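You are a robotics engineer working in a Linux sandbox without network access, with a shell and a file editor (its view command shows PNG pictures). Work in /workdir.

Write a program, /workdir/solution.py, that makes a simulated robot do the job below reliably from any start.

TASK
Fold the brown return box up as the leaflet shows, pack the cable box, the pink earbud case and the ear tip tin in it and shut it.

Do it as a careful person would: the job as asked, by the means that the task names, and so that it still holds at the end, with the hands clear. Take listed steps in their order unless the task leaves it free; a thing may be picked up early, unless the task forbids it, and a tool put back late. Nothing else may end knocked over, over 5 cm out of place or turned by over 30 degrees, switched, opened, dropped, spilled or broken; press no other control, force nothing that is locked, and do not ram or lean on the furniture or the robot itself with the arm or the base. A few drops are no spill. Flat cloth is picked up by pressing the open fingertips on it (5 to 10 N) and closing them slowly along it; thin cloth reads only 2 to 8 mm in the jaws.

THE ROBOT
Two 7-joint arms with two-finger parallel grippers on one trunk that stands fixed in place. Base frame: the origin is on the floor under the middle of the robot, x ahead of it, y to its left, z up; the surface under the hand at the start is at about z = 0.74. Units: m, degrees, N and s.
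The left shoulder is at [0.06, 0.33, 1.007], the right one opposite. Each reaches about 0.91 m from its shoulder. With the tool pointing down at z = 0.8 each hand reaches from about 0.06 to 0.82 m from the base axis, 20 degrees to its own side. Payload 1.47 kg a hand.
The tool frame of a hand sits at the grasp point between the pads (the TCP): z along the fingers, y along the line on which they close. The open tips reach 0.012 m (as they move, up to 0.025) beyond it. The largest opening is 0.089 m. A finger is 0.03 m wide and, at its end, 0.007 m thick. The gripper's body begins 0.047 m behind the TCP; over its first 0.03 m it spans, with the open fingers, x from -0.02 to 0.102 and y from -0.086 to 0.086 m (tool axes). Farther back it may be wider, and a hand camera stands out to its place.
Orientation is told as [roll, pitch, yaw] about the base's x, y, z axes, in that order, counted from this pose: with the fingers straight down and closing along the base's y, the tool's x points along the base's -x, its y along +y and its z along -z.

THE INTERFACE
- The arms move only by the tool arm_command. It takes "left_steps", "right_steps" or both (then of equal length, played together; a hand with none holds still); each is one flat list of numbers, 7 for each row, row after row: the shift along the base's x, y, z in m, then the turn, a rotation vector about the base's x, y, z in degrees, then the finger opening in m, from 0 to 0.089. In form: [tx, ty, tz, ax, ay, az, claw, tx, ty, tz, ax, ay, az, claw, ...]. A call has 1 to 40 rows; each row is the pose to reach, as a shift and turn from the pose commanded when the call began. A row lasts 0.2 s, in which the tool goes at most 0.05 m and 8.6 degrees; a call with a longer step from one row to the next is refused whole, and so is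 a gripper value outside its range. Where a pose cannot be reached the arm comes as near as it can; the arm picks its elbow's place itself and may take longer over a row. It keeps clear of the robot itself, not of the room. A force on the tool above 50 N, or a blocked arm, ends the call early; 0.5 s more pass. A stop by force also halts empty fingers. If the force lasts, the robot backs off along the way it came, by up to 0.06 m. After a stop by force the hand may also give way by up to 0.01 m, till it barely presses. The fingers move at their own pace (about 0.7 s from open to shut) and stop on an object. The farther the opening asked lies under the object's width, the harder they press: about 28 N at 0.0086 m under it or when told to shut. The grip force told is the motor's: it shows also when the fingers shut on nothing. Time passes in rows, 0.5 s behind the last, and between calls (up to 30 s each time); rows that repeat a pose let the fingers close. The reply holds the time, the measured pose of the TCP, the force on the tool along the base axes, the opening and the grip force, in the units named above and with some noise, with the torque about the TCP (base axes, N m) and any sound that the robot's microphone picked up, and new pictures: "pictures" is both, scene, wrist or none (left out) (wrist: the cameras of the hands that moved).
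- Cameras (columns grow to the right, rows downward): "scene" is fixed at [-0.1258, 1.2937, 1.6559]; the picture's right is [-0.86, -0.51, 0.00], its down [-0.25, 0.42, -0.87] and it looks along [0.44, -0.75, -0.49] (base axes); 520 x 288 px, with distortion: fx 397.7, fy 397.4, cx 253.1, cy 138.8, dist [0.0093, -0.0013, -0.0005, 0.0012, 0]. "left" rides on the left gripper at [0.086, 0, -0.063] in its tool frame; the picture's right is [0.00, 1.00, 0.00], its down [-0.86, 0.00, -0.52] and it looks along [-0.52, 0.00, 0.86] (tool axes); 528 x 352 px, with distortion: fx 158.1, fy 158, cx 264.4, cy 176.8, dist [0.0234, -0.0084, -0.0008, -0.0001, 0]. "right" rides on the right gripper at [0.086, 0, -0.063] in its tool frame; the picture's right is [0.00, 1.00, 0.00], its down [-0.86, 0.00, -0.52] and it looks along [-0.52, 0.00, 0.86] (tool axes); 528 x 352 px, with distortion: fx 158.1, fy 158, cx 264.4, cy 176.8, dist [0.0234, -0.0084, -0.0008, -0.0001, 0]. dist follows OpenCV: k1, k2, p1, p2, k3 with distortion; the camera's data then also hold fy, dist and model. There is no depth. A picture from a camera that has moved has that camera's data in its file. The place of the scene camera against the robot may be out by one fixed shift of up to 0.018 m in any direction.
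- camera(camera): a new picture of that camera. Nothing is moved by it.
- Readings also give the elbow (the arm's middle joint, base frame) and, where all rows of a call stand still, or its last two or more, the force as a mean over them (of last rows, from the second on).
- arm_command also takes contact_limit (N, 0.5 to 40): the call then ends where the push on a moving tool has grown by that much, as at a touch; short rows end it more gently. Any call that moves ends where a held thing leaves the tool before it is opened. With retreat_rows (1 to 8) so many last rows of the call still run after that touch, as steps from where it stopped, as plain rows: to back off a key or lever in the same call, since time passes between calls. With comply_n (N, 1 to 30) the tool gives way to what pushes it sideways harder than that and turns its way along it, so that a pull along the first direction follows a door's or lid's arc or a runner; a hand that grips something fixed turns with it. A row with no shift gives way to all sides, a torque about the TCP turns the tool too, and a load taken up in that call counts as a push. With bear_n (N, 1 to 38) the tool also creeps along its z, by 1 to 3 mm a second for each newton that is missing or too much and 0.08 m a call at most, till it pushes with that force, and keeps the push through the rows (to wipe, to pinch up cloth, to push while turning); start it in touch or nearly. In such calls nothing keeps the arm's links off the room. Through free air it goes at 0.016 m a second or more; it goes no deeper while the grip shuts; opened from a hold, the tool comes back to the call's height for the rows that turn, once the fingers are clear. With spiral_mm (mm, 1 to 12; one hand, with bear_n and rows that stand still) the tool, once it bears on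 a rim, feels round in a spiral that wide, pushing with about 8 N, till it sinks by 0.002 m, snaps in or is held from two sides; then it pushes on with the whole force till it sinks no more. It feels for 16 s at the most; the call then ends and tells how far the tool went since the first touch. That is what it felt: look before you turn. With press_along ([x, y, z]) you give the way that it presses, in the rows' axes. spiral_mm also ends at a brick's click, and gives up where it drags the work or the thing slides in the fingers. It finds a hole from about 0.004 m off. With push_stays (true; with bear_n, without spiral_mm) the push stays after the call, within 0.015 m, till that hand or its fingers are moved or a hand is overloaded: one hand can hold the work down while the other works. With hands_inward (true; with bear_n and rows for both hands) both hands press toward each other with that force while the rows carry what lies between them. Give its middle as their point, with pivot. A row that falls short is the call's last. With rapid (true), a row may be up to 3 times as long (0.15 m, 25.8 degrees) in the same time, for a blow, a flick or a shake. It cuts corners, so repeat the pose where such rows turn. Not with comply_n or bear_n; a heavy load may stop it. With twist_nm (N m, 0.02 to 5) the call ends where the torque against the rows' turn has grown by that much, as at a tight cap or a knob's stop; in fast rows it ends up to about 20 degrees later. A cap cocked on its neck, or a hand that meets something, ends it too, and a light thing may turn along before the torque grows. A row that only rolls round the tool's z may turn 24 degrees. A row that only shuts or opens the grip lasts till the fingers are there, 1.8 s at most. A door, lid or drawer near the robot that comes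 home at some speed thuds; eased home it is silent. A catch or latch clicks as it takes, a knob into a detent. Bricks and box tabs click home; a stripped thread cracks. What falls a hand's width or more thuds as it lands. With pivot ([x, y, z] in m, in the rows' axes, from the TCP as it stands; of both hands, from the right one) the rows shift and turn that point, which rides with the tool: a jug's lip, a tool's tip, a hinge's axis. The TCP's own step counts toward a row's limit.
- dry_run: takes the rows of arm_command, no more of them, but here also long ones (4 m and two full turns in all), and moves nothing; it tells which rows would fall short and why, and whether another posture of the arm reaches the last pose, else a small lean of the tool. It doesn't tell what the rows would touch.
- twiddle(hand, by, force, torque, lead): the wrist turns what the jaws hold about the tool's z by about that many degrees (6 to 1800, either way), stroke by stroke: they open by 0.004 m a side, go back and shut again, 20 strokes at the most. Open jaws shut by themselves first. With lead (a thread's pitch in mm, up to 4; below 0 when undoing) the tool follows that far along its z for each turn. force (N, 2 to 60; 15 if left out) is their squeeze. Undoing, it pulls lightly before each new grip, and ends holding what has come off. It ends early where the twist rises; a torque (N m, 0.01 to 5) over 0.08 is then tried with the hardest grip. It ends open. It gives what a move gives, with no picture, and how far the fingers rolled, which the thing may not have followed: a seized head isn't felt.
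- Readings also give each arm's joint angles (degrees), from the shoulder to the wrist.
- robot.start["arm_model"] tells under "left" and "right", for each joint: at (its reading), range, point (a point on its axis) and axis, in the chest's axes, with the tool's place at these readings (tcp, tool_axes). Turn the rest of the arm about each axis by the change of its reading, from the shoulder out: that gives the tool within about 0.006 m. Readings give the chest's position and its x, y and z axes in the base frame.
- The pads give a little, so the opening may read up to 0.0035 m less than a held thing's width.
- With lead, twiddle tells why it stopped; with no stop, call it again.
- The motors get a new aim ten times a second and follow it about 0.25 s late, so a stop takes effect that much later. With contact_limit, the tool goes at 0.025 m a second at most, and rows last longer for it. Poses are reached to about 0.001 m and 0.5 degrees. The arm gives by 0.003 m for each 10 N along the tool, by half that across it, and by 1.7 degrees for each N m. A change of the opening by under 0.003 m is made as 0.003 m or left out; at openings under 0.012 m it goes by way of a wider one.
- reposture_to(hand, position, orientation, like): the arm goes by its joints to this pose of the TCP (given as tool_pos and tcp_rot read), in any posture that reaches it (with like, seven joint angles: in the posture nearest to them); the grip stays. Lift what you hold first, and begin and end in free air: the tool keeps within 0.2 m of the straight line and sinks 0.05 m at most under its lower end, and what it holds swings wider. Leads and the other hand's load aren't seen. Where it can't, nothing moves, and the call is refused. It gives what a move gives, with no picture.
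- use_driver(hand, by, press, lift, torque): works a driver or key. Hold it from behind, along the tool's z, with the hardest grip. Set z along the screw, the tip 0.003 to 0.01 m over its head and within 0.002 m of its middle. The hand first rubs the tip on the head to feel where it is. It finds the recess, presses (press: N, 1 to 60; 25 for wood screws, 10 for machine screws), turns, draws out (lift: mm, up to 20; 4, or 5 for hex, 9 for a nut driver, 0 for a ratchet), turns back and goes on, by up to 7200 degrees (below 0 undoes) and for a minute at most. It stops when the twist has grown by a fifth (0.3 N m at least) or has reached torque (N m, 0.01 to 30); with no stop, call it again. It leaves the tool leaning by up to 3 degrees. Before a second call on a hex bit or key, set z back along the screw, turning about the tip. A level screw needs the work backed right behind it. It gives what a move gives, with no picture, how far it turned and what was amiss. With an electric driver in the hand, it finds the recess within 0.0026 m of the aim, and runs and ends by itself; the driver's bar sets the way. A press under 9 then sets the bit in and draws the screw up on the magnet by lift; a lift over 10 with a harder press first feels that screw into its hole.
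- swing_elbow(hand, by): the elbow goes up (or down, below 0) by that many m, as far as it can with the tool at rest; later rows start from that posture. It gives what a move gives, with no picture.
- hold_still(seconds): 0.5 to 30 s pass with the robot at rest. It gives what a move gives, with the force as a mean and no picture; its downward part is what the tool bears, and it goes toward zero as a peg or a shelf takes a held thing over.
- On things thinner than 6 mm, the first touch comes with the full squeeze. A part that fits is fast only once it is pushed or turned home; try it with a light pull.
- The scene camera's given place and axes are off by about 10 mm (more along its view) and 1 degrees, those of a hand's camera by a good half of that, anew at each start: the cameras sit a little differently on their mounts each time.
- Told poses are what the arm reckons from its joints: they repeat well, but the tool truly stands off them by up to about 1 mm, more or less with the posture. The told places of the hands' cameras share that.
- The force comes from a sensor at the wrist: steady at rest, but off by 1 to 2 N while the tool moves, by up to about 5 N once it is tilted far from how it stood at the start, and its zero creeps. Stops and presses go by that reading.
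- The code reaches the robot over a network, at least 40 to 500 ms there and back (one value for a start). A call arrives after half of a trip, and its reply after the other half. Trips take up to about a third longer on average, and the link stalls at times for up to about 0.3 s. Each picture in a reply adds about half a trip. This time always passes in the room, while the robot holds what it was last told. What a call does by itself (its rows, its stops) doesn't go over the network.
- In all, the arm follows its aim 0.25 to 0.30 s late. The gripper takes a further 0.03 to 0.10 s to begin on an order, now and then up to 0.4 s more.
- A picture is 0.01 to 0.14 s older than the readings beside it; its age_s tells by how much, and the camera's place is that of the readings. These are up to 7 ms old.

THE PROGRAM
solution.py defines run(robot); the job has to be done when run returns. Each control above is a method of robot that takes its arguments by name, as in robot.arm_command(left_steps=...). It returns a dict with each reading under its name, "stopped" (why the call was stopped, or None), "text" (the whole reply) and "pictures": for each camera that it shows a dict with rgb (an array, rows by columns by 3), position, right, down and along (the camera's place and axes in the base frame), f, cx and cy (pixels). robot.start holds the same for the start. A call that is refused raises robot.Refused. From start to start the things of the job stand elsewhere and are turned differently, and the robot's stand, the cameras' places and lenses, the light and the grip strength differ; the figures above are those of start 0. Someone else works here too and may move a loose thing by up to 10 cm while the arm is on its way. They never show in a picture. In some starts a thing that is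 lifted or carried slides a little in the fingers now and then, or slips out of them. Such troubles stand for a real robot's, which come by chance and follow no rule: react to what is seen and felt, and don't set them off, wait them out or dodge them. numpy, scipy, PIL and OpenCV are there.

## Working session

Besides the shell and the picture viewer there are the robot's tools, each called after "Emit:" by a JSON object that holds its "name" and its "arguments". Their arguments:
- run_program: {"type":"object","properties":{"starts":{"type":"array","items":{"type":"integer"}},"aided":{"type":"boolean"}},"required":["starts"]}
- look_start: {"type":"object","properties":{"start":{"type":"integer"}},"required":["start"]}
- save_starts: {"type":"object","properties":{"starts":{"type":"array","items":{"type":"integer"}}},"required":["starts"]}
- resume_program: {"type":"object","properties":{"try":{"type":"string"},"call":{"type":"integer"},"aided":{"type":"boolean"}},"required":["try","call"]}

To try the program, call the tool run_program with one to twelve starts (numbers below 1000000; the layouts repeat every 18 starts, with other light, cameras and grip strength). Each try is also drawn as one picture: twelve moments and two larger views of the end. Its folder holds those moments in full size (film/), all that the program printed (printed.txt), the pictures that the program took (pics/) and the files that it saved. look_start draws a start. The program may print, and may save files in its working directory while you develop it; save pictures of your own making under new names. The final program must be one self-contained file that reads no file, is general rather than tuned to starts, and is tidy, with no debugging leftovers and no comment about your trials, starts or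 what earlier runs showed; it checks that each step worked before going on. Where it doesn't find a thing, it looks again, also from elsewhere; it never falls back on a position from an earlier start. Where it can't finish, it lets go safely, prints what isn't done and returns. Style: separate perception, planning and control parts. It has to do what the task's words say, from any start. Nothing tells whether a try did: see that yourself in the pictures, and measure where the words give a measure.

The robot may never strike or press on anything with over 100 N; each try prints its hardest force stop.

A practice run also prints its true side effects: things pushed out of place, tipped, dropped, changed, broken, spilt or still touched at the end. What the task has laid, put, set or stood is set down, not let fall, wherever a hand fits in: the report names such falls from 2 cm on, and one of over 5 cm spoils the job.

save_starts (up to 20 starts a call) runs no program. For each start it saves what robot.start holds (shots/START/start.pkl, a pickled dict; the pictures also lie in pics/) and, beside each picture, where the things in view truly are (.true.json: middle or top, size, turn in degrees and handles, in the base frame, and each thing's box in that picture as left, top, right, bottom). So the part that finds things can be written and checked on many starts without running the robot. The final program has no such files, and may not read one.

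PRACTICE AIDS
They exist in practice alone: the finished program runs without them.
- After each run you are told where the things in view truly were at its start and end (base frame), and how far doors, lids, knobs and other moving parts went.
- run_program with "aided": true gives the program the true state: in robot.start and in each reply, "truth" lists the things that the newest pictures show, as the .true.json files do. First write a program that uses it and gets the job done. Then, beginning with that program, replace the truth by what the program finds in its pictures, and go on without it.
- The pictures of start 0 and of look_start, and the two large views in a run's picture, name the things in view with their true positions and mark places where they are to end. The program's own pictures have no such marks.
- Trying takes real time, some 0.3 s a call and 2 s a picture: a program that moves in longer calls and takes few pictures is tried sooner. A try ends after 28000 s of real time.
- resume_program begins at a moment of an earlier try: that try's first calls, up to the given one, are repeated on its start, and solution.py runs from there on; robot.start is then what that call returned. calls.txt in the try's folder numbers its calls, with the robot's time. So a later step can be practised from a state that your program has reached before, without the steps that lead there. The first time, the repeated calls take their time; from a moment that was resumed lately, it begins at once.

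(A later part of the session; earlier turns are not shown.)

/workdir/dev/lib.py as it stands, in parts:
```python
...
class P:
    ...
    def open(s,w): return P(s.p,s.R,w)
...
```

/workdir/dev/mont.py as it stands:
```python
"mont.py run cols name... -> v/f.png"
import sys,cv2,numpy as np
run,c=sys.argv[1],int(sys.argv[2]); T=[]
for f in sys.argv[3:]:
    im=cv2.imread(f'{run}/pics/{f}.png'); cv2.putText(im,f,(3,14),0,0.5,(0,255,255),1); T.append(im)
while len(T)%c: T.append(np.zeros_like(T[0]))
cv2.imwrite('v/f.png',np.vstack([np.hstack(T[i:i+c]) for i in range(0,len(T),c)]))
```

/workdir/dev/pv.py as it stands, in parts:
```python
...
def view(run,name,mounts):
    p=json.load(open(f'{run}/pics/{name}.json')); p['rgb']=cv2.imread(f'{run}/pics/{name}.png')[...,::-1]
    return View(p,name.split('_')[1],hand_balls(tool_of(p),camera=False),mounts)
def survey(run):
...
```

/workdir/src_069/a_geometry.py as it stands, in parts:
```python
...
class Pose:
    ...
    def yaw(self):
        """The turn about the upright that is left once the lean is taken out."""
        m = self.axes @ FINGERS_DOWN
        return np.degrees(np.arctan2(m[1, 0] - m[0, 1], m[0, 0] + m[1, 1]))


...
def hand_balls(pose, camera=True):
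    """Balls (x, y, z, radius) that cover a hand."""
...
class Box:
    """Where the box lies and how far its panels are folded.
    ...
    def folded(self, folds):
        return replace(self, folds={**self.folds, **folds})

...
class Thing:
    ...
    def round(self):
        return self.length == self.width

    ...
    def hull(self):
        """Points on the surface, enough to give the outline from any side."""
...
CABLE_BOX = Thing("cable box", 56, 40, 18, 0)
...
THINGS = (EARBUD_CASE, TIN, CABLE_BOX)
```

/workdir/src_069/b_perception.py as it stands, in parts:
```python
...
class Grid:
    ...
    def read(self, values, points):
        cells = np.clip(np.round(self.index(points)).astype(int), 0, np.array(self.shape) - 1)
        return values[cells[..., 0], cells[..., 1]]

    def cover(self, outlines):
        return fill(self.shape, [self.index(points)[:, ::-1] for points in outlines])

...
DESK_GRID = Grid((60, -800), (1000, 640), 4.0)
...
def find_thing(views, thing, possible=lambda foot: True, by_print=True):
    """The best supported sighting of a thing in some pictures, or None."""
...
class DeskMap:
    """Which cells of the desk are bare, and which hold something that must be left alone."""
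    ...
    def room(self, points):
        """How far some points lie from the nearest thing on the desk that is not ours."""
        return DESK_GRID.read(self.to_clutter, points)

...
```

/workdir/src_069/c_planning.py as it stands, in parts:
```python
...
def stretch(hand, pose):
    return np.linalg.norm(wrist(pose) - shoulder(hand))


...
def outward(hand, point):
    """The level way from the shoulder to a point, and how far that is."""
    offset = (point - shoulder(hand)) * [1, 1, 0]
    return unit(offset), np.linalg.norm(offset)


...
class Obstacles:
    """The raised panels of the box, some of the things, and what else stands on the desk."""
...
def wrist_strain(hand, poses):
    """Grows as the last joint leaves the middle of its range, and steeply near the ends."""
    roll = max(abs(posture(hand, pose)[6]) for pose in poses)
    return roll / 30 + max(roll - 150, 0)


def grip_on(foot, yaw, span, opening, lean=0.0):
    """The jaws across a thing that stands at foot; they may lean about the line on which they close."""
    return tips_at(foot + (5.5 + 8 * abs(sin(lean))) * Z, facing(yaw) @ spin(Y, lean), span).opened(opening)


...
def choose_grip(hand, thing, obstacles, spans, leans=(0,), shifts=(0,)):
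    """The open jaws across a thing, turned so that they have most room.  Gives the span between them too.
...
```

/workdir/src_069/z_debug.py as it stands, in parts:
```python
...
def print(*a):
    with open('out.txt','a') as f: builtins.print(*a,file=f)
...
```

```bash
cd /workdir && sed -n 1,330p src/c_planning.py
```

```text
# ======================================================================================
# Planning: ways for the hands, and places for the box and the things
# ======================================================================================

def hover(u, v, yaw, height=150.0, opening=WIDE):
    return tips_at([u, v, height], facing(yaw), opening)


def home(hand, *busy):
    """A place to wait, well to the hand's own side of some values of y."""
    return hover(430, SIGN[hand] * np.clip(max(SIGN[hand] * y for y in busy) + 290, 200, 460), 180, 180)


def stretch(hand, pose):
    return np.linalg.norm(wrist(pose) - shoulder(hand))


def within_reach(hand, poses):
    return all(stretch(hand, pose) < 690 and wrist(pose)[0] > 250 for pose in poses)


def hand_yaw(hand, pose):
    """The yaw, counted within the range that the last joint of this arm covers."""
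    return wrap(pose.yaw(), 150 * SIGN[hand])


def transit(hand, start, goal, height):
    """Up to a height, across, and down, turning the way that the wrist allows."""
    yaws = np.array([hand_yaw(hand, pose) for pose in (start, goal)])
    leans = np.array([Rotation.from_matrix(pose.axes @ facing(yaw).T).as_rotvec()
                      for pose, yaw in zip((start, goal), yaws)])
    first, last = (pose + max(height - pose.p[2], 0) * Z for pose in (start, goal))
    path = [first]
    for share in np.linspace(0, 1, int(np.ptp(yaws) // 23) + 2)[1:]:
        blend = np.array([1 - share, share])
        axes = Rotation.from_rotvec(blend @ leans).as_matrix() @ facing(blend @ yaws)
        path.append(replace(first.toward(last, share), axes=axes))
    return path + [goal]


def cut_into_rows(paths, pace, turn):
    """Paths of one or two hands, played together, in steps no longer than pace and turn."""
    count = max(len(path) for path in paths.values())
    paths = {hand: path + path[-1:] * (count - len(path)) for hand, path in paths.items()}
    rows = []
    for k in range(count - 1):
        legs = {hand: path[k:k + 2] for hand, path in paths.items()}
        parts = max(max(np.linalg.norm(b.p - a.p) / pace, angle_between(a.axes, b.axes) / turn,
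                        abs(b.opening - a.opening) / 30) for a, b in legs.values())
        for share in np.linspace(0, 1, max(int(np.ceil(parts - 1e-6)), 1) + 1)[1:]:
            rows.append({hand: a.toward(b, share) for hand, (a, b) in legs.items()})
    return rows


def outward(hand, point):
    """The level way from the shoulder to a point, and how far that is."""
    offset = (point - shoulder(hand)) * [1, 1, 0]
    return unit(offset), np.linalg.norm(offset)


def posture(hand, pose):
    """Joint angles much like those at which the arm has its elbow up over a pose."""
    way, _ = outward(hand, pose.p)
    swing = -SIGN[hand] * np.degrees(np.arctan2(way[1], way[0]))
    return [float(swing), 5.0, 0.0, 105.0, 0.0, 70.0, float(SIGN[hand] * hand_yaw(hand, pose) - 180 + swing)]


def give(hand, box, point):
    """How far the fingertips give at a point of the box, in mm per N and the box's axes."""
    way, distance = outward(hand, box.point(point))
    way = way @ box.axes
    return (np.diag([0.7, 0.7, np.interp(distance, [300, 600], [0.37, 0.72])])
            + 0.28 * (np.outer(way, Z) + np.outer(Z, way)))


def holder(u, v, yaw, lean, toward):
    """Shut fingers that stand on the card and lean away from the other hand."""
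    axes = facing(yaw, lean, toward)
    return tips_at([u, v, CARD + 0.3 + abs(axes[2, :2]) @ [15, 7]], axes)


def side_holder(hand, box):
    """Where this hand holds the blank down while the other one raises a side."""
    s = SIGN[hand]
    pose = holder(0, 40 * s, 180 + 45 * s, 20, cos(60) * X + sin(60) * s * Y)
    if within_reach(hand, [box.pose(pose)]):
        return pose
    own_end = np.sign(s * sin(box.yaw))
    return holder(50 * own_end, 20 * s, -90 * s, 38, own_end * X)


def end_holder(hand):
    """Where this hand holds the floor down while the other one works at the other end."""
    return holder(-35 * SIGN[hand], 0, -90, 30, -SIGN[hand] * X)


LID_HOLDER = holder(133, 0, -90, 24, -X)


def way_down(hold, box):
    """To just above a holder's pose; if the lid stands up, on the arc that takes it down along."""
    if box.fold("back wall") < 10:
        return [hold + 22 * Z]
    return [hold + 66 * ((cos(angle) - 1) * X + sin(angle) * Z) for angle in (65, 50, 35, 20, 8)]


@dataclass(frozen=True)
class Crease:
    """A panel that lies flat on the desk, and the ways of the finger that folds it up.

    The pad of one finger presses on the panel's cut edge and curls it up.  That leaves the
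    edge in the air, so the finger, leaning outward by `heel`, gets under it and folds the panel over.
    With a slant the hand leans along the crease as it comes over, away from the other hand."""
    hinge: np.ndarray
    way: np.ndarray
    length: float
    yaw: float
    slant: float = 0.0
    heel: float = 22.0

    OPENING = 44.0
    LEAN = 5.6
    PUSH = 10.5

    def pad(self, radius, angle, lean, opening=OPENING, rise=0.0):
        slant = self.slant * np.clip((angle - 60) / 60, 0, 1)
        point = self.hinge + radius * (cos(angle) * self.way + sin(angle) * Z) + (rise + 15 * sin(slant)) * Z
        return pad_at(point, self.way, spin(Y, slant) @ facing(self.yaw, lean, self.way), opening)

    def shifted(self, shift):
        return replace(self, hinge=self.hinge + shift)

    def at_edge(self, gap):
        return self.pad(self.length + gap, 0, self.LEAN)

    def curl(self, compliance, top):
        """Follow the edge on its arc, aiming so far past it that the pad keeps its hold."""
        path = []
        for angle in np.arange(0, top + 1, 5):
            along = cos(angle) * self.way + sin(angle) * Z
            across = sin(angle) * self.way - cos(angle) * Z
            force = self.PUSH * along + 2.9 * min(1, angle / 14) * across
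            lead = compliance @ force
            lead[2] = min(lead[2], lead[2] * min(1, 0.3 + angle / 5))
            path.append(self.pad(self.length - 0.3, angle, self.LEAN + angle / 5) - lead)
        return path

    def let_go(self):
        return [self.pad(self.length - 3, 30, 14), self.pad(self.length + 4, 22, (14 + self.heel) / 2),
                self.pad(self.length + 8, 0, self.heel, rise=3)]

    def hook(self):
        return [self.pad(self.length - 5, 0, self.heel, rise=3),
                *(self.pad(self.length - 6, angle, self.heel) for angle in (15, 30, 45))]

    def fold_over(self, top, lean):
        """On to an angle well past the one wanted, since the card springs back."""
        return [self.pad(self.length - 9, angle, np.interp(angle, [60, top], [self.heel, lean]),
                         np.interp(angle, [60, 0.9 * top], [self.OPENING, 22]),
                         np.interp(angle, [60, 130, 170], [0, 1.5, 4]))
                for angle in np.linspace(60, top, 8)]

    def leave(self, top, lean, spread):
        """Back and away.  With `spread` the other finger leaves the panel leaning outward a little."""
        heel = self.heel - 2
        back = self.fold_over(top, lean)[-2:2:-1] + [self.pad(self.length - 6, 80, heel, 40)]
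        back.append(self.pad(self.length - 6, 45, heel, 29) if spread else self.pad(self.length, 60, heel, 50))
        return back + [self.pad(self.length + 8, 45, heel, 60, rise) for rise in (0, 60)]


SIDES = {name: Crease(91.5 * s * Y, s * Y, 50.3, 180) for name, s in SIGN.items()}
WINGS = {"left": Crease(187 * X + 86.9 * Y, Y, 42.4, 180, slant=14),
         "right": Crease(187 * X - 86.9 * Y, -Y, 42.4, 180, slant=14, heel=15)}
FLAP = Crease(224.6 * X, X, 43.2, -90)
INNER_WALL = Crease(-111.5 * X, -X, 53.3, -90)


def side_grip(lean, opening):
    """The jaws astride the raised right side, leaning outward with it."""
    axes = facing(180, lean, -Y)
    return tips_at(SIDES["right"].hinge + CARD / 2 * Z - 24 * axes[:, 2], axes, 4).opened(opening)


def ear_sweep(side, end):
    """Shut fingers swing an ear (end: -1 front, 1 back) from outside the box far into it.

    They lean so that only their tips touch: a push higher up would tilt the side and jam the ear."""
    axes = facing(-90, 20, end * X)

    def peg(angle, radius=42.0):
        clear = CARD / 2 + 7 * abs(sin(angle)) + 15 * abs(cos(angle))
        out, inward = radius * cos(angle) + clear * sin(angle), radius * sin(angle) - clear * cos(angle)
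        return tips_at([end * (58.3 + out), SIGN[side] * (93 - inward), np.interp(angle, [60, 100], [9, 12])], axes)

    start = tips_at([end * 88, SIGN[side] * 172, 9], axes)
    sweep = [start + 65 * Z, start] + [peg(angle) for angle in range(-40, 161, 20)]
    return sweep, [peg(140), peg(120), peg(100), peg(80), peg(70), peg(70) + 65 * Z]


def side_nudge(side):
    """Shut fingers push a side from outside until it stands upright."""
    return [tips_at([-20, SIGN[side] * (v + 15), z], facing(-90))
            for v, z in ((125, 75), (125, 36), (100, 36), (89.5, 36))]


def front_wall_lift(crease):
    """From under the curled edge of the inner wall until the front wall stands, and away."""
    wall = replace(crease, hinge=crease.hinge + 50 * X)
    hook = [wall.pad(111, 2, 22, WIDE)] + [wall.pad(r, a, 22, WIDE) for r, a in ((98.5, 2), (98, 10), (97, 20))]
    lift = ((96, 32, 22, 89), (94, 45, 22, 89), (85, 52, 22, 70), (70, 55, 22, 55), (52, 60, 22, 50),
            (43, 75, 18, 50), (42, 90, 10, 50))
    away = ((43, 70, 15, 60), (55, 45, 22, 80), (70, 35, 22, 89), (70, 35, 22, 89, 75))
    return hook, [wall.pad(*row) for row in lift], [wall.pad(*row) for row in away]


def inner_wall_roll(bent):
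    """Push the walls up and over, then wipe the inner wall down close to its creases.

    A wall that is `bent` already is pushed low down, with the other finger out of its way."""
    def finger(side, u, z, lean, opening):
        return pad_at([u, 0, z], side * X, facing(-90, lean, -X), opening)

    if bent:
        over = [finger(-1, u, z, 22, WIDE) for u, z in ((-135, 100), (-135, 24), (-108, 30), (-85, 38), (-66, 43))]
    else:
        over = [finger(1, *row) for row in (
            (-158, 120, 35, 0), (-158, 58, 35, 0), (-120, 60, 35, 0), (-95, 72, 32, 0), (-75, 82, 28, 0),
            (-55, 85, 24, 0), (-42, 83, 22, 0), (-36, 78, 22, 20), (-38, 68, 22, 50))]
    down = [finger(1, u, z, lean, (u + 63.5 + slack) / cos(lean)) for u, z, lean, slack in (
        (-40, 54, 22, 6), (-40, 47, 20, 0), (-40, 38, 16, 0), (-38, 27, 10, 0), (-36.3, 16, 4, 0))]
    return over[:2], over[2:] + down


def wall_pinch(opening, height):
    """One pad stays against the front wall while the other closes on the inner wall."""
    return pad_at([-63.5, 0, height], -X, facing(-90), max(opening, 9)).opened(opening)


def wall_grip(height, tipped, opening):
    """The jaws astride the finished front wall, with the tray tipped about its back crease."""
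    return tips_at([-58.4, 0, height], facing(-90), 9).opened(opening).turned(spin(Y, tipped), BACK_HINGE)


def lid_pusher(u, z, lean=33.0, opening=60.0):
    """The right hand, with the outer corner of its leading fingertip at (u, z)."""
    return pad_at([u + 6.3 * cos(lean), 0, z - 6.3 * sin(lean)], -X, facing(-90, lean, X), opening)


def under_lid(angle):
    """The back of that finger under the far edge of the open lid."""
    return lid_pusher(63.6 + 163 * cos(angle), 163 * sin(angle) - np.interp(angle, [36, 45, 85], [20, 22, 34]))


def on_lid(gape, lean=33.0):
    """That fingertip on the lid, while the other finger keeps the back wall from giving way."""
    off = max(0, 6.3 * sin(lean - gape))
    u, z = 61.6 - 76 * cos(gape) + off * sin(gape), 51.5 + 76 * sin(gape) + off * cos(gape)
    return lid_pusher(u, z, lean, 86 if gape > 20 else min(86, (64 - u) / cos(lean) - 6.3))


def front_pusher(u, z, lean=33.0, x=-15.0):
    """The shut left hand, with the upper edge of its fingertips at (u, z)."""
    return tips_at([u, 0, z], facing(0, lean, -X), x=x)


def flap_push(gape, depth):
    """That edge folds the flap down, then drives it in over the front wall until it reaches u = depth."""
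    def on_flap(fold, radius):
        return front_pusher(61.6 - 113 * cos(gape) - radius * cos(fold - gape),
                            51.5 + 113 * sin(gape) - radius * sin(fold - gape))

    arc = [on_flap(35, 45)] + [on_flap(fold, 33) for fold in (45, 60, 75, 88)]
    return arc + [front_pusher(-49, 69, 27), front_pusher(depth, 68.5, 24)]


def areas(box, rectangles):
    """Outlines on the desk of rectangles (from u, to u, half width) about the box's middle line."""
    return [box.point([(u, v, 0) for u in (low, high) for v in (-half, half)]) for low, high, half in rectangles]


BLANK = ((-170, -116, 92), (-120, 222, 145), (222, 272, 86))
SIDE_WORK = ((-25, 25, 185),)
SITE_WORK = ((-170, 120, 145), (-212, -160, 25), (-110, 110, 192), (60, 280, 135), (162, 212, 172),
             (260, 310, 25))


def choose_site(desk):
    """Where to fold the box: crosswise, front wall to the left, in reach of both hands."""
    def cost(site):
        left_end = desk.room(site.point([(-170, -95, 0), (-170, 95, 0), (-212, 0, 0)])).min()
        far_side = desk.room(site.point([(u, 187, 0) for u in (-90, 0, 90)])).min()
        flap_edge = desk.room(site.point([(274, 0, 0)]))[0]
        return (abs(site.x - 505) / 2 + abs(site.y - 25) + 10 * max(25 - left_end, 0) + 5 * max(28 - far_side, 0)
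                + 5 * max(14 - flap_edge, 0))

    nearest = max(desk.front + 165, 475)
    return min((Box(nearest + dx, y, -90) for dx in range(0, 35, 5) for y in range(-50, 75, 5)), key=cost)


def choose_side_place(box, site):
    """Where to raise the left side: where the blank lies, if the hands can do it there."""
    crease = SIDES["left"]
    work = [box.pose(pose) for pose in crease.let_go() + crease.fold_over(165, 12)]
    return box if within_reach("left", work) else site.moved(-15, 0, 30)


def box_way(start, goal):
    """Places of the box on its way; it keeps off whatever stands behind its two ends."""
    def far_end(box):
        return np.vstack(areas(box, BLANK))[:, 0].max()

    limit = max(far_end(start), far_end(goal))
    shift = np.array([goal.x - start.x, goal.y - start.y, wrap(goal.yaw - start.yaw)])
    places = [start.moved(*shift * [1 - (1 - share) ** 2, 1 - (1 - share) ** 2, share])
              for share in np.linspace(0, 1, 21)]
    return [place.moved(min(limit - far_end(place), 0), 0) for place in places]


def nearest_place(places, grip, hand_pose):
    """The place of a carried box that agrees best with where the hand is."""
    return min(places, key=lambda place: np.linalg.norm(place.pose(grip).p - hand_pose.p)
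               + 2 * angle_between(place.pose(grip).axes, hand_pose.axes))


def keep_free(box, site, sides_done):
    """How far each cell of the desk lies from where the blank or a finger has yet to go."""
    outlines = areas(site, SITE_WORK)
    stops = [box, site]
```

```bash
cd /workdir && sed -n 330,512p src/c_planning.py; grep -n "class DeskMap" -A62 src/b_perception.py; cat dev/pv.py
```

```text
    stops = [box, site]
    if not sides_done:
        stops.insert(1, choose_side_place(box, site))
        outlines += areas(stops[0], SIDE_WORK) + areas(stops[1], SIDE_WORK)
    for start, goal in zip(stops, stops[1:]):
        outlines += [outline for place in box_way(start, goal) for outline in areas(place, BLANK)]
    return DESK_GRID.distance(DESK_GRID.cover(outlines))


def nearer_hand(point):
    return "left" if point[1] > 0 else "right"


def in_plain_reach(hand, point):
    """Whether a hand can take a thing from there with its fingers straight down."""
    return outward(hand, point)[1] < 680


def choose_parking(hands, thing, others, desk, free):
    """The nearest spot on the bare desk at which a thing is out of the way, and the hand that reaches it."""
    points = DESK_GRID.points
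    radius = np.linalg.norm(thing.hull() - thing.foot, axis=1).max()
    shortfalls = [10 * (radius + 12 - free), radius + 32 - desk.to_unsafe, 290 - points[..., 0],
                  (90 - desk.to_clutter) / 30]
    shortfalls += [85 - np.linalg.norm(points - other.foot, axis=-1) for other in others]
    cost = np.linalg.norm(points - thing.foot, axis=-1) + 80 * sum(np.maximum(s, 0) for s in shortfalls)
    costs = []
    for hand in hands:
        distance = np.linalg.norm(points - shoulder(hand) * [1, 1, 0], axis=-1)
        costs.append(cost + 200 * np.maximum(abs(distance - 440) - 200, 0) + outward(hand, thing.foot)[1] / 2)
    which, *cell = np.unravel_index(np.argmin(costs), np.shape(costs))
    return hands[which], points[tuple(cell)]


class Obstacles:
    """The raised panels of the box, some of the things, and what else stands on the desk."""

    def __init__(self, desk, box, things):
        points = [thing.skin() for thing in things]
        for face in box.faces().values():
            rim = np.linspace(face[0], np.roll(face[0], 1, axis=0), 14).reshape(-1, 3)
            points.append(np.linspace(rim, rim.mean(0), 6).reshape(-1, 3))
        points = np.vstack(points + [[(0, 0, 999)]])
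        self.desk, self.tree = desk, cKDTree(points[points[:, 2] > 2 * CARD])

    def gap(self, poses):
        """How near a hand in these poses comes to the box and the things."""
        balls = np.vstack([hand_balls(pose) for pose in poses])
        return (self.tree.query(balls[:, :3])[0] - balls[:, 3]).min()

    def clearance(self, points):
        return self.tree.query(points)[0].min()

    def merit(self, poses):
        """The higher, the farther a hand in these poses stays from all of it."""
        balls = np.vstack([hand_balls(pose) for pose in poses])
        room = (self.desk.room(balls[:, :3]) + 0.45 * balls[:, 2] - 1.1 * balls[:, 3]).min()
        return min(self.gap(poses), 12) + min(room, 40) / 2


def wrist_strain(hand, poses):
    """Grows as the last joint leaves the middle of its range, and steeply near the ends."""
    roll = max(abs(posture(hand, pose)[6]) for pose in poses)
    return roll / 30 + max(roll - 150, 0)


def grip_on(foot, yaw, span, opening, lean=0.0):
    """The jaws across a thing that stands at foot; they may lean about the line on which they close."""
    return tips_at(foot + (5.5 + 8 * abs(sin(lean))) * Z, facing(yaw) @ spin(Y, lean), span).opened(opening)


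def grip_gap(grip, span, obstacles):
    """The least room that the fingers have while they come down and close."""
    return obstacles.gap([grip + 40 * Z, grip + 20 * Z, grip, grip.opened(span)])


def choose_grip(hand, thing, obstacles, spans, leans=(0,), shifts=(0,)):
    """The open jaws across a thing, turned so that they have most room.  Gives the span between them too.

    Of the spans, leans and sideways shifts that are allowed, the later ones are taken only if they are much better."""
    def turns(span):
        return range(0, 360, 30) if thing.round else (0, 180) if span == thing.width else (90, 270)

    def option(span, turn, lean, shift, play):
        foot = thing.foot + max(thing.height - 30, 0) * Z + shift * spin(Z, thing.yaw + turn)[:, 0]
        grip = grip_on(foot, thing.yaw + turn, span, span + play, lean)
        gap = grip_gap(grip, span, obstacles)
        merit = (obstacles.merit([grip, grip + 40 * Z]) + play / 2 * (gap > 2) + 5 * min(gap, 0)
                 - wrist_strain(hand, [grip]) - max(stretch(hand, grip + 170 * Z) - 690, 0)
                 - 0.7 * abs(lean) - 1.2 * abs(shift) - 12 * (span != spans[0]))
        return grip, span, merit

    return max((option(span, *rest) for span in spans for rest in product(turns(span), leans, shifts, (22, 10))),
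               key=lambda choice: choice[2])[:2]


def choose_touch(hand, thing, box, obstacles):
    """Shut fingers on top of a fallen thing, off its middle if a wall is near."""
    def option(turn, shift):
        pose = tips_at(thing.foot + thing.height * Z, facing(box.yaw + turn), y=shift)
        return pose, obstacles.merit([pose]) - wrist_strain(hand, [pose]) - abs(shift) / 2

    return max((option(*each) for each in product(range(0, 360, 90), (0, 6, -6))), key=lambda choice: choice[1])[0]


def choose_tilt(hand, block, grip, box, obstacles):
    """How to set a thing that stands on edge down in the tray: tilted so far that it falls flat when let go."""
    def option(v, turn, way):
        foot = box.point([-22 * way, v, CARD])
        upright = grip.turned(spin(Z, box.yaw + turn - block.yaw), block.foot) + (foot - block.foot)
        pose = upright.turned(spin(box.axes[:, 1], 35 * way), foot)
        room = obstacles.clearance(box.point([(u, v, 15) for u in (0, 15)]))
        return pose, min(room, 45) + obstacles.merit([pose]) - wrist_strain(hand, [pose])

    return max((option(v, turn, way) for v in range(-55, 56, 11) for turn in (90, 270) for way in (1, -1)),
               key=lambda choice: choice[1])[0]


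def overhead(box, point):
    """A pose in the box's axes from which the hand's camera looks straight down on a point."""
    u, v, _ = box.local(point)
    return hover(u, v - 86, -90, 170)


def held_thing(thing, pose, span):
    """The thing where it is between the jaws of a hand."""
    x, y, _ = pose.p + finger_reach(span) * pose.axes[:, 2]
    return thing.at(x, y, pose.yaw() + 90 * (span != thing.width))


CARRY_HEIGHT = 32.0


def way_across(hand, grip, there, obstacles):
    """Straight from one place on the desk to another, as low as the box allows."""
    for height in (CARRY_HEIGHT, 80, 170):
        way = [grip + height * Z, there + height * Z]
        if obstacles.gap([row[hand] for row in cut_into_rows({hand: way}, 20, 30)]) > 18:
            break
    return way + [there + CARRY_HEIGHT * Z]


# For each thing: its place in the tray (u, v), where it lies lengthwise along u, and the span to grip it by.
PACKING = {CABLE_BOX.name: (4, 54, CABLE_BOX.length), EARBUD_CASE.name: (4, -3, EARBUD_CASE.width),
           TIN.name: (2, -54, TIN.width)}


def lies_packed(thing, box):
    """Whether a thing lies in the tray and leaves room for the wings and the flap."""
    u, v, _ = box.local(thing.hull()).T
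    return u.min() > -45 and u.max() < 58 and abs(v).max() < 81


def way_into_tray(hand, thing, grip, span, box, obstacles):
    """Low over the desk and round the raised lid, then over the rim to the thing's place.

    Gives the way and the pose in which the thing stands on the tray's floor."""
    slot_u, slot_v, _ = PACKING[thing.name]
    slots = [box.pose(grip_on(np.array([slot_u, slot_v, CARD]), yaw, span, grip.opening))
             for yaw in ((90, -90) if span == thing.length else (0, 180))]
    u, v, _ = box.local(thing.foot)
    routes = [[(u, v), (np.clip(u, -110, 0), np.clip(v, -140, 140))]]
    if box.has_in_tray(thing.foot):
        routes = [[(u, v)]]
    elif u > 20:
        routes = [[(u, v), (u, side * lane), (50, side * lane), (10, side * 140)]
                  for side in (1, -1) for lane in (160, 180, 200, 220)]

    def way(route, slot, turn_at):
        stops = [replace(grip if k <= turn_at else slot, p=box.point([*spot, grip.p[2] + CARRY_HEIGHT]))
                 for k, spot in enumerate(route)]
        turn = transit(hand, stops[turn_at], replace(stops[turn_at], axes=slot.axes), 0)
        over = slot + 58 * Z
        return stops[:turn_at] + turn + stops[turn_at + 1:] + [replace(over, p=np.r_[stops[-1].p[:2], over.p[2]]), over]

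    def merit(option):
        poses = [row[hand] for row in cut_into_rows({hand: option[0]}, 30, 30)]
        overhang = max(obstacles.desk.front + 35 - min(pose.p[0] for pose in poses), 0)
        overreach = max(max(stretch(hand, pose) for pose in poses) - 675, 0)
        return obstacles.merit(poses) - overhang / 4 - overreach - len(poses) / 4 - wrist_strain(hand, poses)

    return max(((way(route, slot, turn_at), slot) for route in routes for slot in slots
                for turn_at in {0, len(route) - 1}), key=merit)
420:class DeskMap:
421-    """Which cells of the desk are bare, and which hold something that must be left alone."""
422-
423-    def __init__(self, views, box, things):
424-        grid = DESK_GRID
425-        xs = grid.points[..., 0]
426-        outlines = [f.reshape(-1, 3) for f in box.faces().values()] + [t.hull() for t in things]
427-        seen, mat, white = np.full((3, *grid.shape), 1e-6)
428-        for view in views:
429-            ours = grow(grid.cover([view.shadow(points) for points in outlines]), 5)
430-            weight = view.weight(grid) ** 2 * ~ours
431-            seen += weight
432-            mat += weight * view.from_above(view.mat, grid)
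433-            white += weight * view.from_above(view.grey & (view.light >= 1.6), grid)
434-        visible = seen > 0.01
435-        covered = ~visible & grow(grid.cover(outlines), 10)
436-        mat, white = visible & (mat > 0.6 * seen), visible & (white > 0.6 * seen)
437-        self.front = self._front_edge(mat | white | covered, visible, box)
438-        band = (xs > self.front + 20) & (xs < self.front + 320)
439-        light_table = white & ((white & band).sum(0) > (mat & band).sum(0)) & (xs < self.front + 440)
440-        clutter = cv2.blur((~(mat | covered | light_table)).astype(np.float32), (3, 3)) > 0.3
441-        self.to_clutter = grid.distance(clutter & (xs > self.front + 16))
442-        self.bulky = grow(grow(clutter, -3), 5) | (xs <= self.front)
443-        seam = grow(grow(grow(mat, -2), 6) & grow(light_table, -2), 1)
444-        self.to_unsafe = grid.distance(clutter | seam | (xs <= self.front))
445-
446-    @staticmethod
447-    def _front_edge(level, seen, box):
448-        """The x at which the share of desk-like cells rises most, coming from the robot."""
449-        xs, ys = DESK_GRID.points[:, 0, 0], DESK_GRID.points[0, :, 1]
450-        rise = np.zeros(len(xs))
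451-        columns = abs(ys - box.y) < 480
452-        for row in range(4, len(xs) - 4):
453-            both = seen[row - 3] & seen[row + 3] & columns
454-            rise[row] = level[row + 3, both].sum() - level[row - 3, both].sum()
455-        rise = np.convolve(rise * (xs < box.x - 30), np.ones(5), "same")
456-        return xs[rise.argmax()]
457-
458-    def room(self, points):
459-        """How far some points lie from the nearest thing on the desk that is not ours."""
460-        return DESK_GRID.read(self.to_clutter, points)
461-
462-    def taken(self, point):
463-        """Whether something large stands at this point, or the desk has ended."""
464-        return DESK_GRID.read(self.bulky, point)
"views from the pics of a run of the final program"
import sys,json,cv2,numpy as np,glob,os
exec(''.join(open(f'/workdir/src/{n}.py').read() for n in ('a_geometry','b_perception','c_planning')))
def tool_of(p):
    A=np.array([p[a] for a in ('right','down','along')]).T
    C=np.array([[0,1,0],[-0.857,0,-0.515],[-0.515,0,0.857]]).T
    R=Rotation.from_matrix(A@C.T).as_matrix()
    return Pose(np.array(p['position'])*1000-DESK-R@np.array([86,0,-63.]),R,89)
def view(run,name,mounts):
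    p=json.load(open(f'{run}/pics/{name}.json')); p['rgb']=cv2.imread(f'{run}/pics/{name}.png')[...,::-1]
    return View(p,name.split('_')[1],hand_balls(tool_of(p),camera=False),mounts)
def survey(run):
    M={h:np.zeros(6) for h in HANDS}
    names=sorted(os.path.basename(f)[:-4] for f in glob.glob(run+'/pics/*.png') if 'scene' not in f)[:6]
    vs=[view(run,n,M) for n in names]
    g=search_box(vs,Box(500,0,0),np.arange(0,360,5))
    b,q=fit_box(vs,g,calibrate=True,spans=(10,6,3,2.5))
    for v in vs: v.mask_robot()
    return vs,M,g,b,q
```

```bash
cd /workdir && grep -n "def hand_balls" -B3 -A32 src/a_geometry.py; grep -n "class Thing" -A62 src/a_geometry.py; cat > dev/t70.py <<'EOF'
exec(open('/workdir/dev/pv.py').read())
run='runs/070_start47015'
vs,M,g,b,q=survey(run)
things=[find_thing(vs,t) for t in THINGS]
desk=DeskMap(vs,b,things)
print(b,q,desk.front,[(t.name,round(t.x),round(t.y)) for t in things])
v=view(run,'348_right',M)
c=find_thing([v],CABLE_BOX); print(c)
box=Box(504,-8,-90).folded({'left side':90,'right side':90,'front wall':90,'wall top':82,'inner wall':98,'back wall':38,'left wing':90,'right wing':90,'flap':55})
ob=Obstacles(desk,box,[])
for span in (c.length,c.width):
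  for turn in ((0,180) if span==c.width else (90,270)):
    for play in (22,10):
      gr=grip_on(c.foot,c.yaw+turn,span,span+play)
      balls=hand_balls(gr)
      r=desk.room(balls[:,:3])+0.45*balls[:,2]-1.1*balls[:,3]
      print(span,turn,play,'yaw',round(gr.yaw()),'room',r.min().round(1),balls[r.argmin()].round(),'strain',wrist_strain('right',[gr]).round(1),'stretch',stretch('right',gr+170*Z).round())
print(choose_grip('right',c,ob,(c.width,c.length),(0,-25,25)))
print(outward('right',c.foot))
im=np.clip(desk.to_clutter*3,0,255).astype(np.uint8)
im=cv2.cvtColor(im,cv2.COLOR_GRAY2BGR); im[DESK_GRID.cover([c.hull()])]=(0,0,255)
cv2.imwrite('v/f.png',cv2.resize(im[::-1,::-1],None,fx=3,fy=3,interpolation=0))
EOF
python3 dev/t70.py
```

```text
116-    return pose.p - 246.0 * pose.axes[:, 2]
117-
118-
119:def hand_balls(pose, camera=True):
120-    """Balls (x, y, z, radius) that cover a hand."""
121-    half, tip = pose.opening / 2, finger_reach(pose.opening)
122-    elbow_y, elbow_z = (np.interp(pose.opening, [0, 44, WIDE], row) for row in ([41, 61, 76], [-44, -56, -75]))
123-    balls = [(4, 0, -165, 45), (0, 0, -210, 50), (-40, 0, -90, 26)]
124-    for side in (1, -1):
125-        balls += [(x, side * (half + 6), tip - back, 9) for x in (-7, 7) for back in (7, 20, 33)]
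126-        balls += [(0, side * (half + 10), tip - 46, 14), (0, side * (half + 22), tip - 64, 15),
127-                  (0, side * elbow_y, elbow_z, 15), (0, side * 27, -72, 30), (0, side * 22, -118, 36)]
128-    if camera:
129-        balls += [(90, 0, -82, 27), (55, 0, -100, 20)]
130-    balls = np.array(balls, float)
131-    return np.c_[pose.p + balls[:, :3] @ pose.axes.T, balls[:, 3]]
132-
133-
134-CARD = 3.0
135-
136-
137-def _mirrored(half):
138-    return half + [(u, -v) for u, v in reversed(half)]
139-
140-
141-def _panels():
142-    """name: (parent, point on the hinge, way from the hinge to the free edge, flat outline)"""
143-    panels = {
144-        "floor": (None, (0, 0), X, _mirrored([(-61.5, 91.5), (61.6, 91.5)])),
145-        "front wall": ("floor", (-61.5, 0), -X, _mirrored([(-61.5, 93), (-111.5, 93)])),
146-        "wall top": ("front wall", (-111.5, 0), -X, _mirrored([(-111.5, 89), (-118.4, 89)])),
147-        "inner wall": ("wall top", (-118.4, 0), -X, _mirrored([(-118.4, 88.7), (-164.8, 86)])),
148-        "back wall": ("floor", (61.6, 0), X, _mirrored([(61.6, 91.5), (111.6, 91.5)])),
149-        "lid": ("back wall", (111.6, 0), X, _mirrored([(111.6, 86.9), (224.6, 86.9)])),
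150-        "flap": ("lid", (224.6, 0), X, _mirrored([(224.6, 82.5), (267.8, 71.3)])),
151-    }
237:class Thing:
238-    """A thing to pack: its size, how round its corners are and where it lies."""
239-    name: str
240-    length: float
241-    width: float
242-    height: float
243-    corner: float
244-    x: float = 0.0
245-    y: float = 0.0
246-    yaw: float = 0.0
247-    z: float = 0.0
248-
249-    @property
250-    def foot(self):
251-        return np.array([self.x, self.y, self.z])
252-
253-    @property
254-    def top(self):
255-        return self.z + self.height
256-
257-    @property
258-    def round(self):
259-        return self.length == self.width
260-
261-    def at(self, x, y, yaw):
262-        return replace(self, x=x, y=y, yaw=yaw)
263-
264-    def stances(self):
265-        """The thing as a block that lies flat, stands on its edge or stands on its end."""
266-        sizes = (self.length, self.width, self.height)
267-        return [replace(self, length=a, width=b, height=sum(sizes) - a - b) for a, b in combinations(sizes, 2)]
268-
269-    def hull(self):
270-        """Points on the surface, enough to give the outline from any side."""
271-        around = np.arange(7.5, 360, 15)
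272-        ring = np.c_[cos(around), sin(around), 0 * around]
273-        core = np.sign(ring) * [self.length / 2 - self.corner, self.width / 2 - self.corner, 0]
274-        bevel = 1.0 if self.round else self.height / 4
275-        levels = [(0, bevel), (bevel, 0), (self.height - bevel, 0), (self.height, bevel)]
276-        points = np.vstack([core + ring * max(self.corner - inset, 0) + z * Z for z, inset in levels])
277-        return self.foot + points @ spin(Z, self.yaw).T
278-
279-    def skin(self):
280-        """Points all over the sides, not only at the corners."""
281-        hull = self.hull()
282-        return np.linspace(hull, np.roll(hull, 1, axis=0), 6, endpoint=False).reshape(-1, 3)
283-
284-
285-CABLE_BOX = Thing("cable box", 56, 40, 18, 0)
286-EARBUD_CASE = Thing("earbud case", 58, 44, 23, 15)
287-TIN = Thing("ear tip tin", 39, 39, 17, 19.5)
288-THINGS = (EARBUD_CASE, TIN, CABLE_BOX)
Box(x=np.float64(380.6893882192612), y=np.float64(-115.57623034305914), yaw=np.float64(1.540169299982634), folds={}) 0.9796893667861409 252.0 [('earbud case', 372, 125), ('ear tip tin', 505, -321), ('cable box', 634, -359)]
Thing(name='cable box', length=56, width=40, height=18, corner=0, x=np.float64(708.1860639806982), y=np.float64(-300.39766414719753), yaw=np.float64(-171.97234058053678), z=0.0)Traceback (most recent call last):
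  File "/workdir/dev/t70.py", line 17, in <module>
    print(span,turn,play,'yaw',round(gr.yaw()),'room',r.min().round(1),balls[r.argmin()].round(),'strain',wrist_strain('right',[gr]).round(1),'stretch',stretch('right',gr+170*Z).round())
                                                                                                          ^^^^^^^^^^^^^^^^^^^^^^^^^^^^^^^^
AttributeError: 'float' object has no attribute 'round'
```

View /workdir/v/f.png

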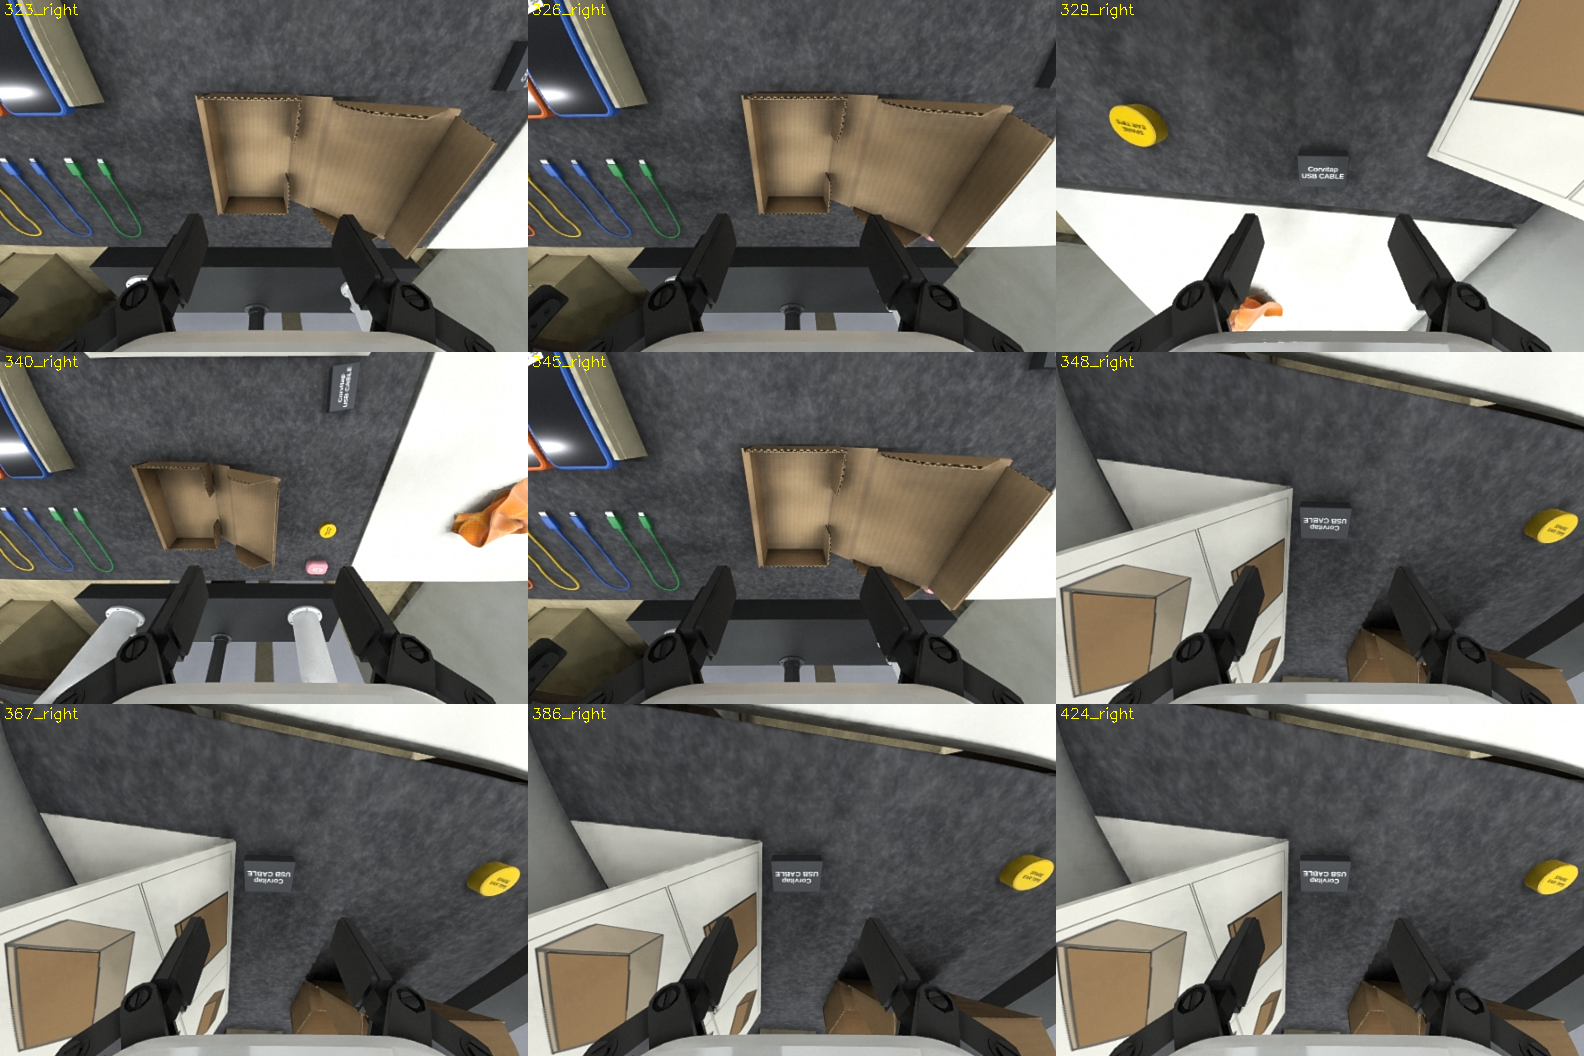

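```bash
cd /workdir && sed -i "s/wrist_strain('right',\[gr\]).round(1)/round(wrist_strain('right',[gr]),1)/" dev/t70.py && python3 dev/t70.py | cut -c1-260; grep -n "class Grid" -A48 src/*.py | cut -d- -f3- | head -70; grep -n "DESK_GRID =" src/*.py
```

```text
Box(x=np.float64(380.6893882192612), y=np.float64(-115.57623034305914), yaw=np.float64(1.540169299982634), folds={}) 0.9796893667861409 252.0 [('earbud case', 372, 125), ('ear tip tin', 505, -321), ('cable box', 634, -359)]
Thing(name='cable box', length=56, width=40, height=18, corner=0, x=np.float64(708.1860639806982), y=np.float64(-300.39766414719753), yaw=np.float64(-171.97234058053678), z=0.0)
56 90 22 yaw -82 room -1.8 [ 754. -301.   18.    9.] strain 3.2 stretch 672.0
56 90 10 yaw -82 room -3.3 [ 748. -302.   15.    9.] strain 3.2 stretch 672.0
56 270 22 yaw 98 room -1.8 [ 752. -287.   18.    9.] strain 2.8 stretch 672.0
56 270 10 yaw 98 room -3.3 [ 746. -288.   15.    9.] strain 2.8 stretch 672.0
40 0 22 yaw -172 room 20.4 [ 797. -288.  111.   27.] strain 0.2 stretch 673.0
40 0 10 yaw -172 room 20.4 [ 797. -288.  111.   27.] strain 0.2 stretch 673.0
40 180 22 yaw 8 room 25.1 [ 748. -295.  119.   26.] strain 41.6 stretch 673.0
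40 180 10 yaw 8 room 22.7 [ 719. -330.   14.    9.] strain 41.6 stretch 673.0
(Pose(p=array([ 708.18606398, -300.39766415,   29.34877434]), axes=array([[ 0.99020077,  0.13965113,  0.        ],
       [ 0.13965113, -0.99020077,  0.        ],
       [ 0.        ,  0.        , -1.        ]]), opening=62), 40)
(array([ 0.99895878,  0.04562195, -0.        ]), np.float64(648.8616738772079))
src/b_perception.py:7:class Grid:
    """Square cells over a level rectangle; rows run along x and columns along y."""

    def __init__(self, low, high, cell):
        self.low, self.cell = np.array(low, float), cell
        xs, ys = (np.arange(a, b, cell) for a, b in zip(low, high))
        self.points = np.stack([*np.meshgrid(xs, ys, indexing="ij"), np.zeros((len(xs), len(ys)))], -1)
        self.shape = self.points.shape[:2]

    def index(self, points):
        return (np.asarray(points)[..., :2] - self.low) / self.cell

    def read(self, values, points):
        cells = np.clip(np.round(self.index(points)).astype(int), 0, np.array(self.shape) - 1)
        return values[cells[..., 0], cells[..., 1]]

    def cover(self, outlines):
        return fill(self.shape, [self.index(points)[:, ::-1] for points in outlines])

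    def distance(self, mask):
        return cv2.distanceTransform((~mask).astype(np.uint8), cv2.DIST_L2, 5) * self.cell


DESK_GRID = Grid((60, -800), (1000, 640), 4.0)


def fill(shape, outlines):
    """Mask of the convex hulls of some sets of (column, row) points."""
    mask = np.zeros(shape, np.uint8)
    for points in outlines:
        hull = cv2.convexHull(np.round(np.clip(points, -4000, 4000) * 16).astype(np.int32))
        cv2.fillConvexPoly(mask, hull, 1, shift=4)
    return mask > 0


def grow(mask, radius):
    """The mask widened by so many cells, or narrowed for a radius below zero."""
    if radius < 0:
        return ~grow(~mask, -radius)
    return cv2.distanceTransform((~mask).astype(np.uint8), cv2.DIST_L2, 5) <= radius


def sample(image, pixels, mode=cv2.INTER_LINEAR):
    pixels = np.asarray(pixels, np.float32)
    return cv2.remap(image, pixels[..., 0], pixels[..., 1], mode)


class View:
    """One picture, freed of distortion and scaled in colour so that the dark mat reads 1."""
src/b_perception.py:30:DESK_GRID = Grid((60, -800), (1000, 640), 4.0)
```

View /workdir/v/f.png

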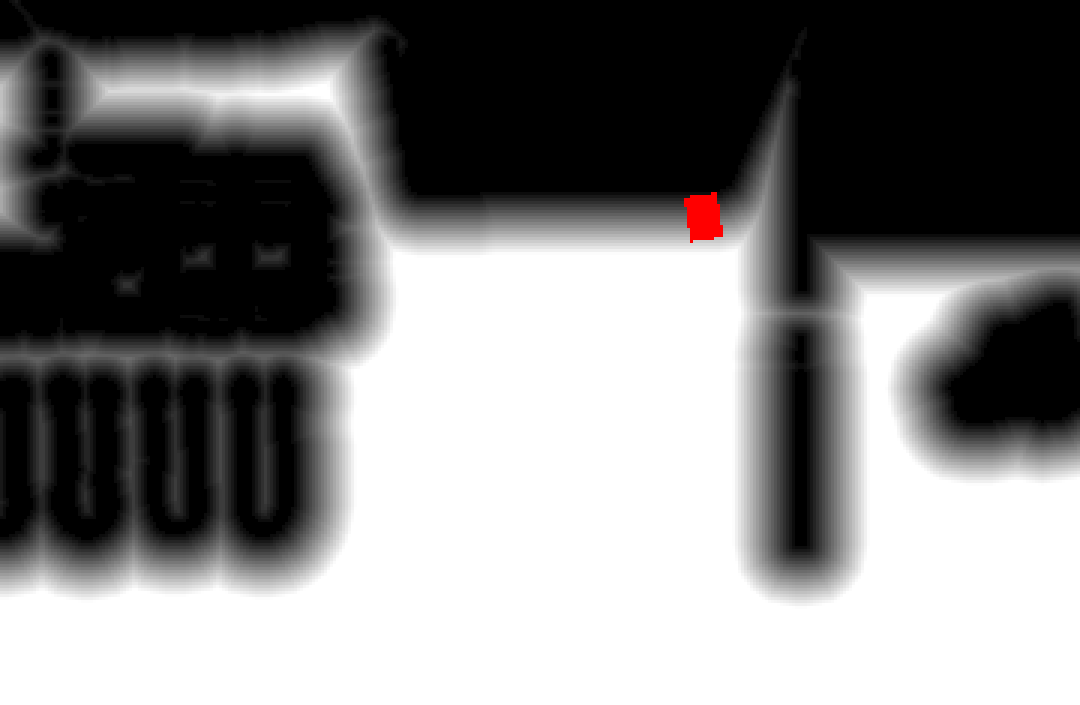

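```bash
cd /workdir && python3 dev/mont.py runs/070_start47015 2 008_left 009_right 011_left 012_right 348_right 329_right && python3 - <<'EOF'
import cv2
im=cv2.imread('/workdir/v/f.png'); cv2.imwrite('/workdir/v/f.png',cv2.resize(im,None,fx=1.5,fy=1.5))
EOF
sed -n 58,135p src/b_perception.py
```

```text
        self.hand, self.balls, self.mounts = hand, robot_balls, mounts
        self.focal = np.array([picture["f"], picture.get("fy", picture["f"])])
        self.middle = np.array([picture["cx"], picture["cy"]])
        self.told_origin = np.array(picture["position"]) * 1000 - DESK
        told_axes = np.array([picture[axis] for axis in ("right", "down", "along")]).T
        self.told_axes = Rotation.from_matrix(told_axes).as_matrix()
        lens = np.array([[self.focal[0], 0, self.middle[0]], [0, self.focal[1], self.middle[1]], [0, 0, 1]])
        dist = np.array(picture.get("dist", np.zeros(5)), float)
        rgb = np.asarray(picture["rgb"], np.float32)
        self.shape = rgb.shape[:2]
        self.inside = cv2.undistort(np.ones(self.shape, np.float32), lens, dist) > 0.99
        self.inside[:2] = self.inside[-2:] = self.inside[:, :2] = self.inside[:, -2:] = False
        self.pixels = np.stack(np.meshgrid(np.arange(self.shape[1]), np.arange(self.shape[0])), -1)
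        self.mask_robot()
        rgb = cv2.undistort(rgb, lens, dist) + 1
        self.image = rgb / self._mat_colour(rgb)
        self._classify()

    def _mat_colour(self, rgb):
        """Taken from the dark grey pixels near the hands, less the browner ones: in a bluish light card is grey too."""
        spot = self.on_level(self.pixels, 0)
        soft = cv2.blur(rgb, (5, 5))
        grey = (np.ptp(np.log(soft), axis=-1) < 0.35) & (soft[..., 1] > 20) & (soft[..., 1] < 130)
        near = (abs(spot[..., 0] - 550) < 220) & (abs(spot[..., 1]) < 450)
        chosen = grey & near & self.clear
        colours = soft[chosen if chosen.sum() > 500 else self.inside]
        brown = np.log(colours[:, 0] / colours[:, 2])
        return np.median(colours[brown < np.percentile(brown, 5) + 0.25], axis=0)

    def _classify(self):
        soft = cv2.GaussianBlur(self.image, (0, 0), 0.9)
        red, green, blue = np.moveaxis(np.log(soft), -1, 0)
        warm, yellow = red - green, green - blue
        self.light = soft.mean(-1)
        self.grey = np.maximum(abs(warm), abs(yellow)) < 0.16
        self.mat = self.grey & (self.light > 0.6) & (self.light < 1.6)
        self.card = (yellow > 0.2) & (yellow < 1.0) & (warm > 0.1) & (warm > 0.34 * yellow) & (warm < 0.55)
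        slope = np.hypot(*np.gradient(np.log(self.light)))
        self.edges = (np.minimum(cv2.dilate(slope, np.ones((3, 3))) / 0.06, 1) - 0.4) * ~grow(self.mat, 3)
        lemon = yellow > np.interp(self.light, [0.5, 1.6, 2.4, 3.2], [0.9, 0.48, 0.38, 0.17])
        rosy = warm > np.interp(self.light, [0.5, 0.7, 1.2, 2.5], [0.35, 0.22, 0.18, 0.11])
        self.colours = {TIN.name: lemon & (warm > 0) & (warm < 0.24 * yellow + 0.03),
                        EARBUD_CASE.name: rosy & (yellow < 0.3 * warm + 0.02) & (yellow > -0.3 * warm - 0.08),
                        CABLE_BOX.name: (warm < 0.1) & (yellow < 0.16) & (self.light < 1.5)}

    def mask_robot(self):
        """Mark the pixels in which no hand or arm can stand in the way."""
        origin, _ = self.placement()
        rays = self.rays(self.pixels[::2, ::2])
        rays /= np.linalg.norm(rays, axis=-1, keepdims=True)
        margin = 3.0 if self.mounts[self.hand].any() else 8.0
        offsets = self.balls[:, :3] - origin
        reach = np.sqrt(np.maximum((offsets ** 2).sum(1) - (self.balls[:, 3] + margin) ** 2, 0))
        hidden = (rays @ offsets.T > reach).any(-1).astype(np.uint8)
        self.clear = self.inside & (cv2.resize(hidden, self.shape[::-1], interpolation=cv2.INTER_NEAREST) == 0)

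    def placement(self, mount=None):
        """The camera's true place and axes, given how it sits on its mount."""
        mount = self.mounts[self.hand] if mount is None else mount
        turn = Rotation.from_rotvec(mount[3:], degrees=True).as_matrix()
        return self.told_origin + self.told_axes @ mount[:3], self.told_axes @ turn

    def project(self, points, mount=None):
        origin, axes = self.placement(mount)
        local = (points - origin) @ axes
        return local[..., :2] / np.maximum(local[..., 2:], 1.0) * self.focal + self.middle

    def rays(self, pixels):
        flat = (pixels - self.middle) / self.focal
        return np.concatenate([flat, np.ones_like(flat[..., :1])], -1) @ self.placement()[1].T

    def on_level(self, pixels, height):
        origin, rays = self.placement()[0], self.rays(pixels)
        return origin + rays * (height - origin[2]) / np.minimum(rays[..., 2:], -1e-3)

    def shadow(self, points):
        """Where the camera sees these points against the desk."""
        origin = self.placement()[0]
```

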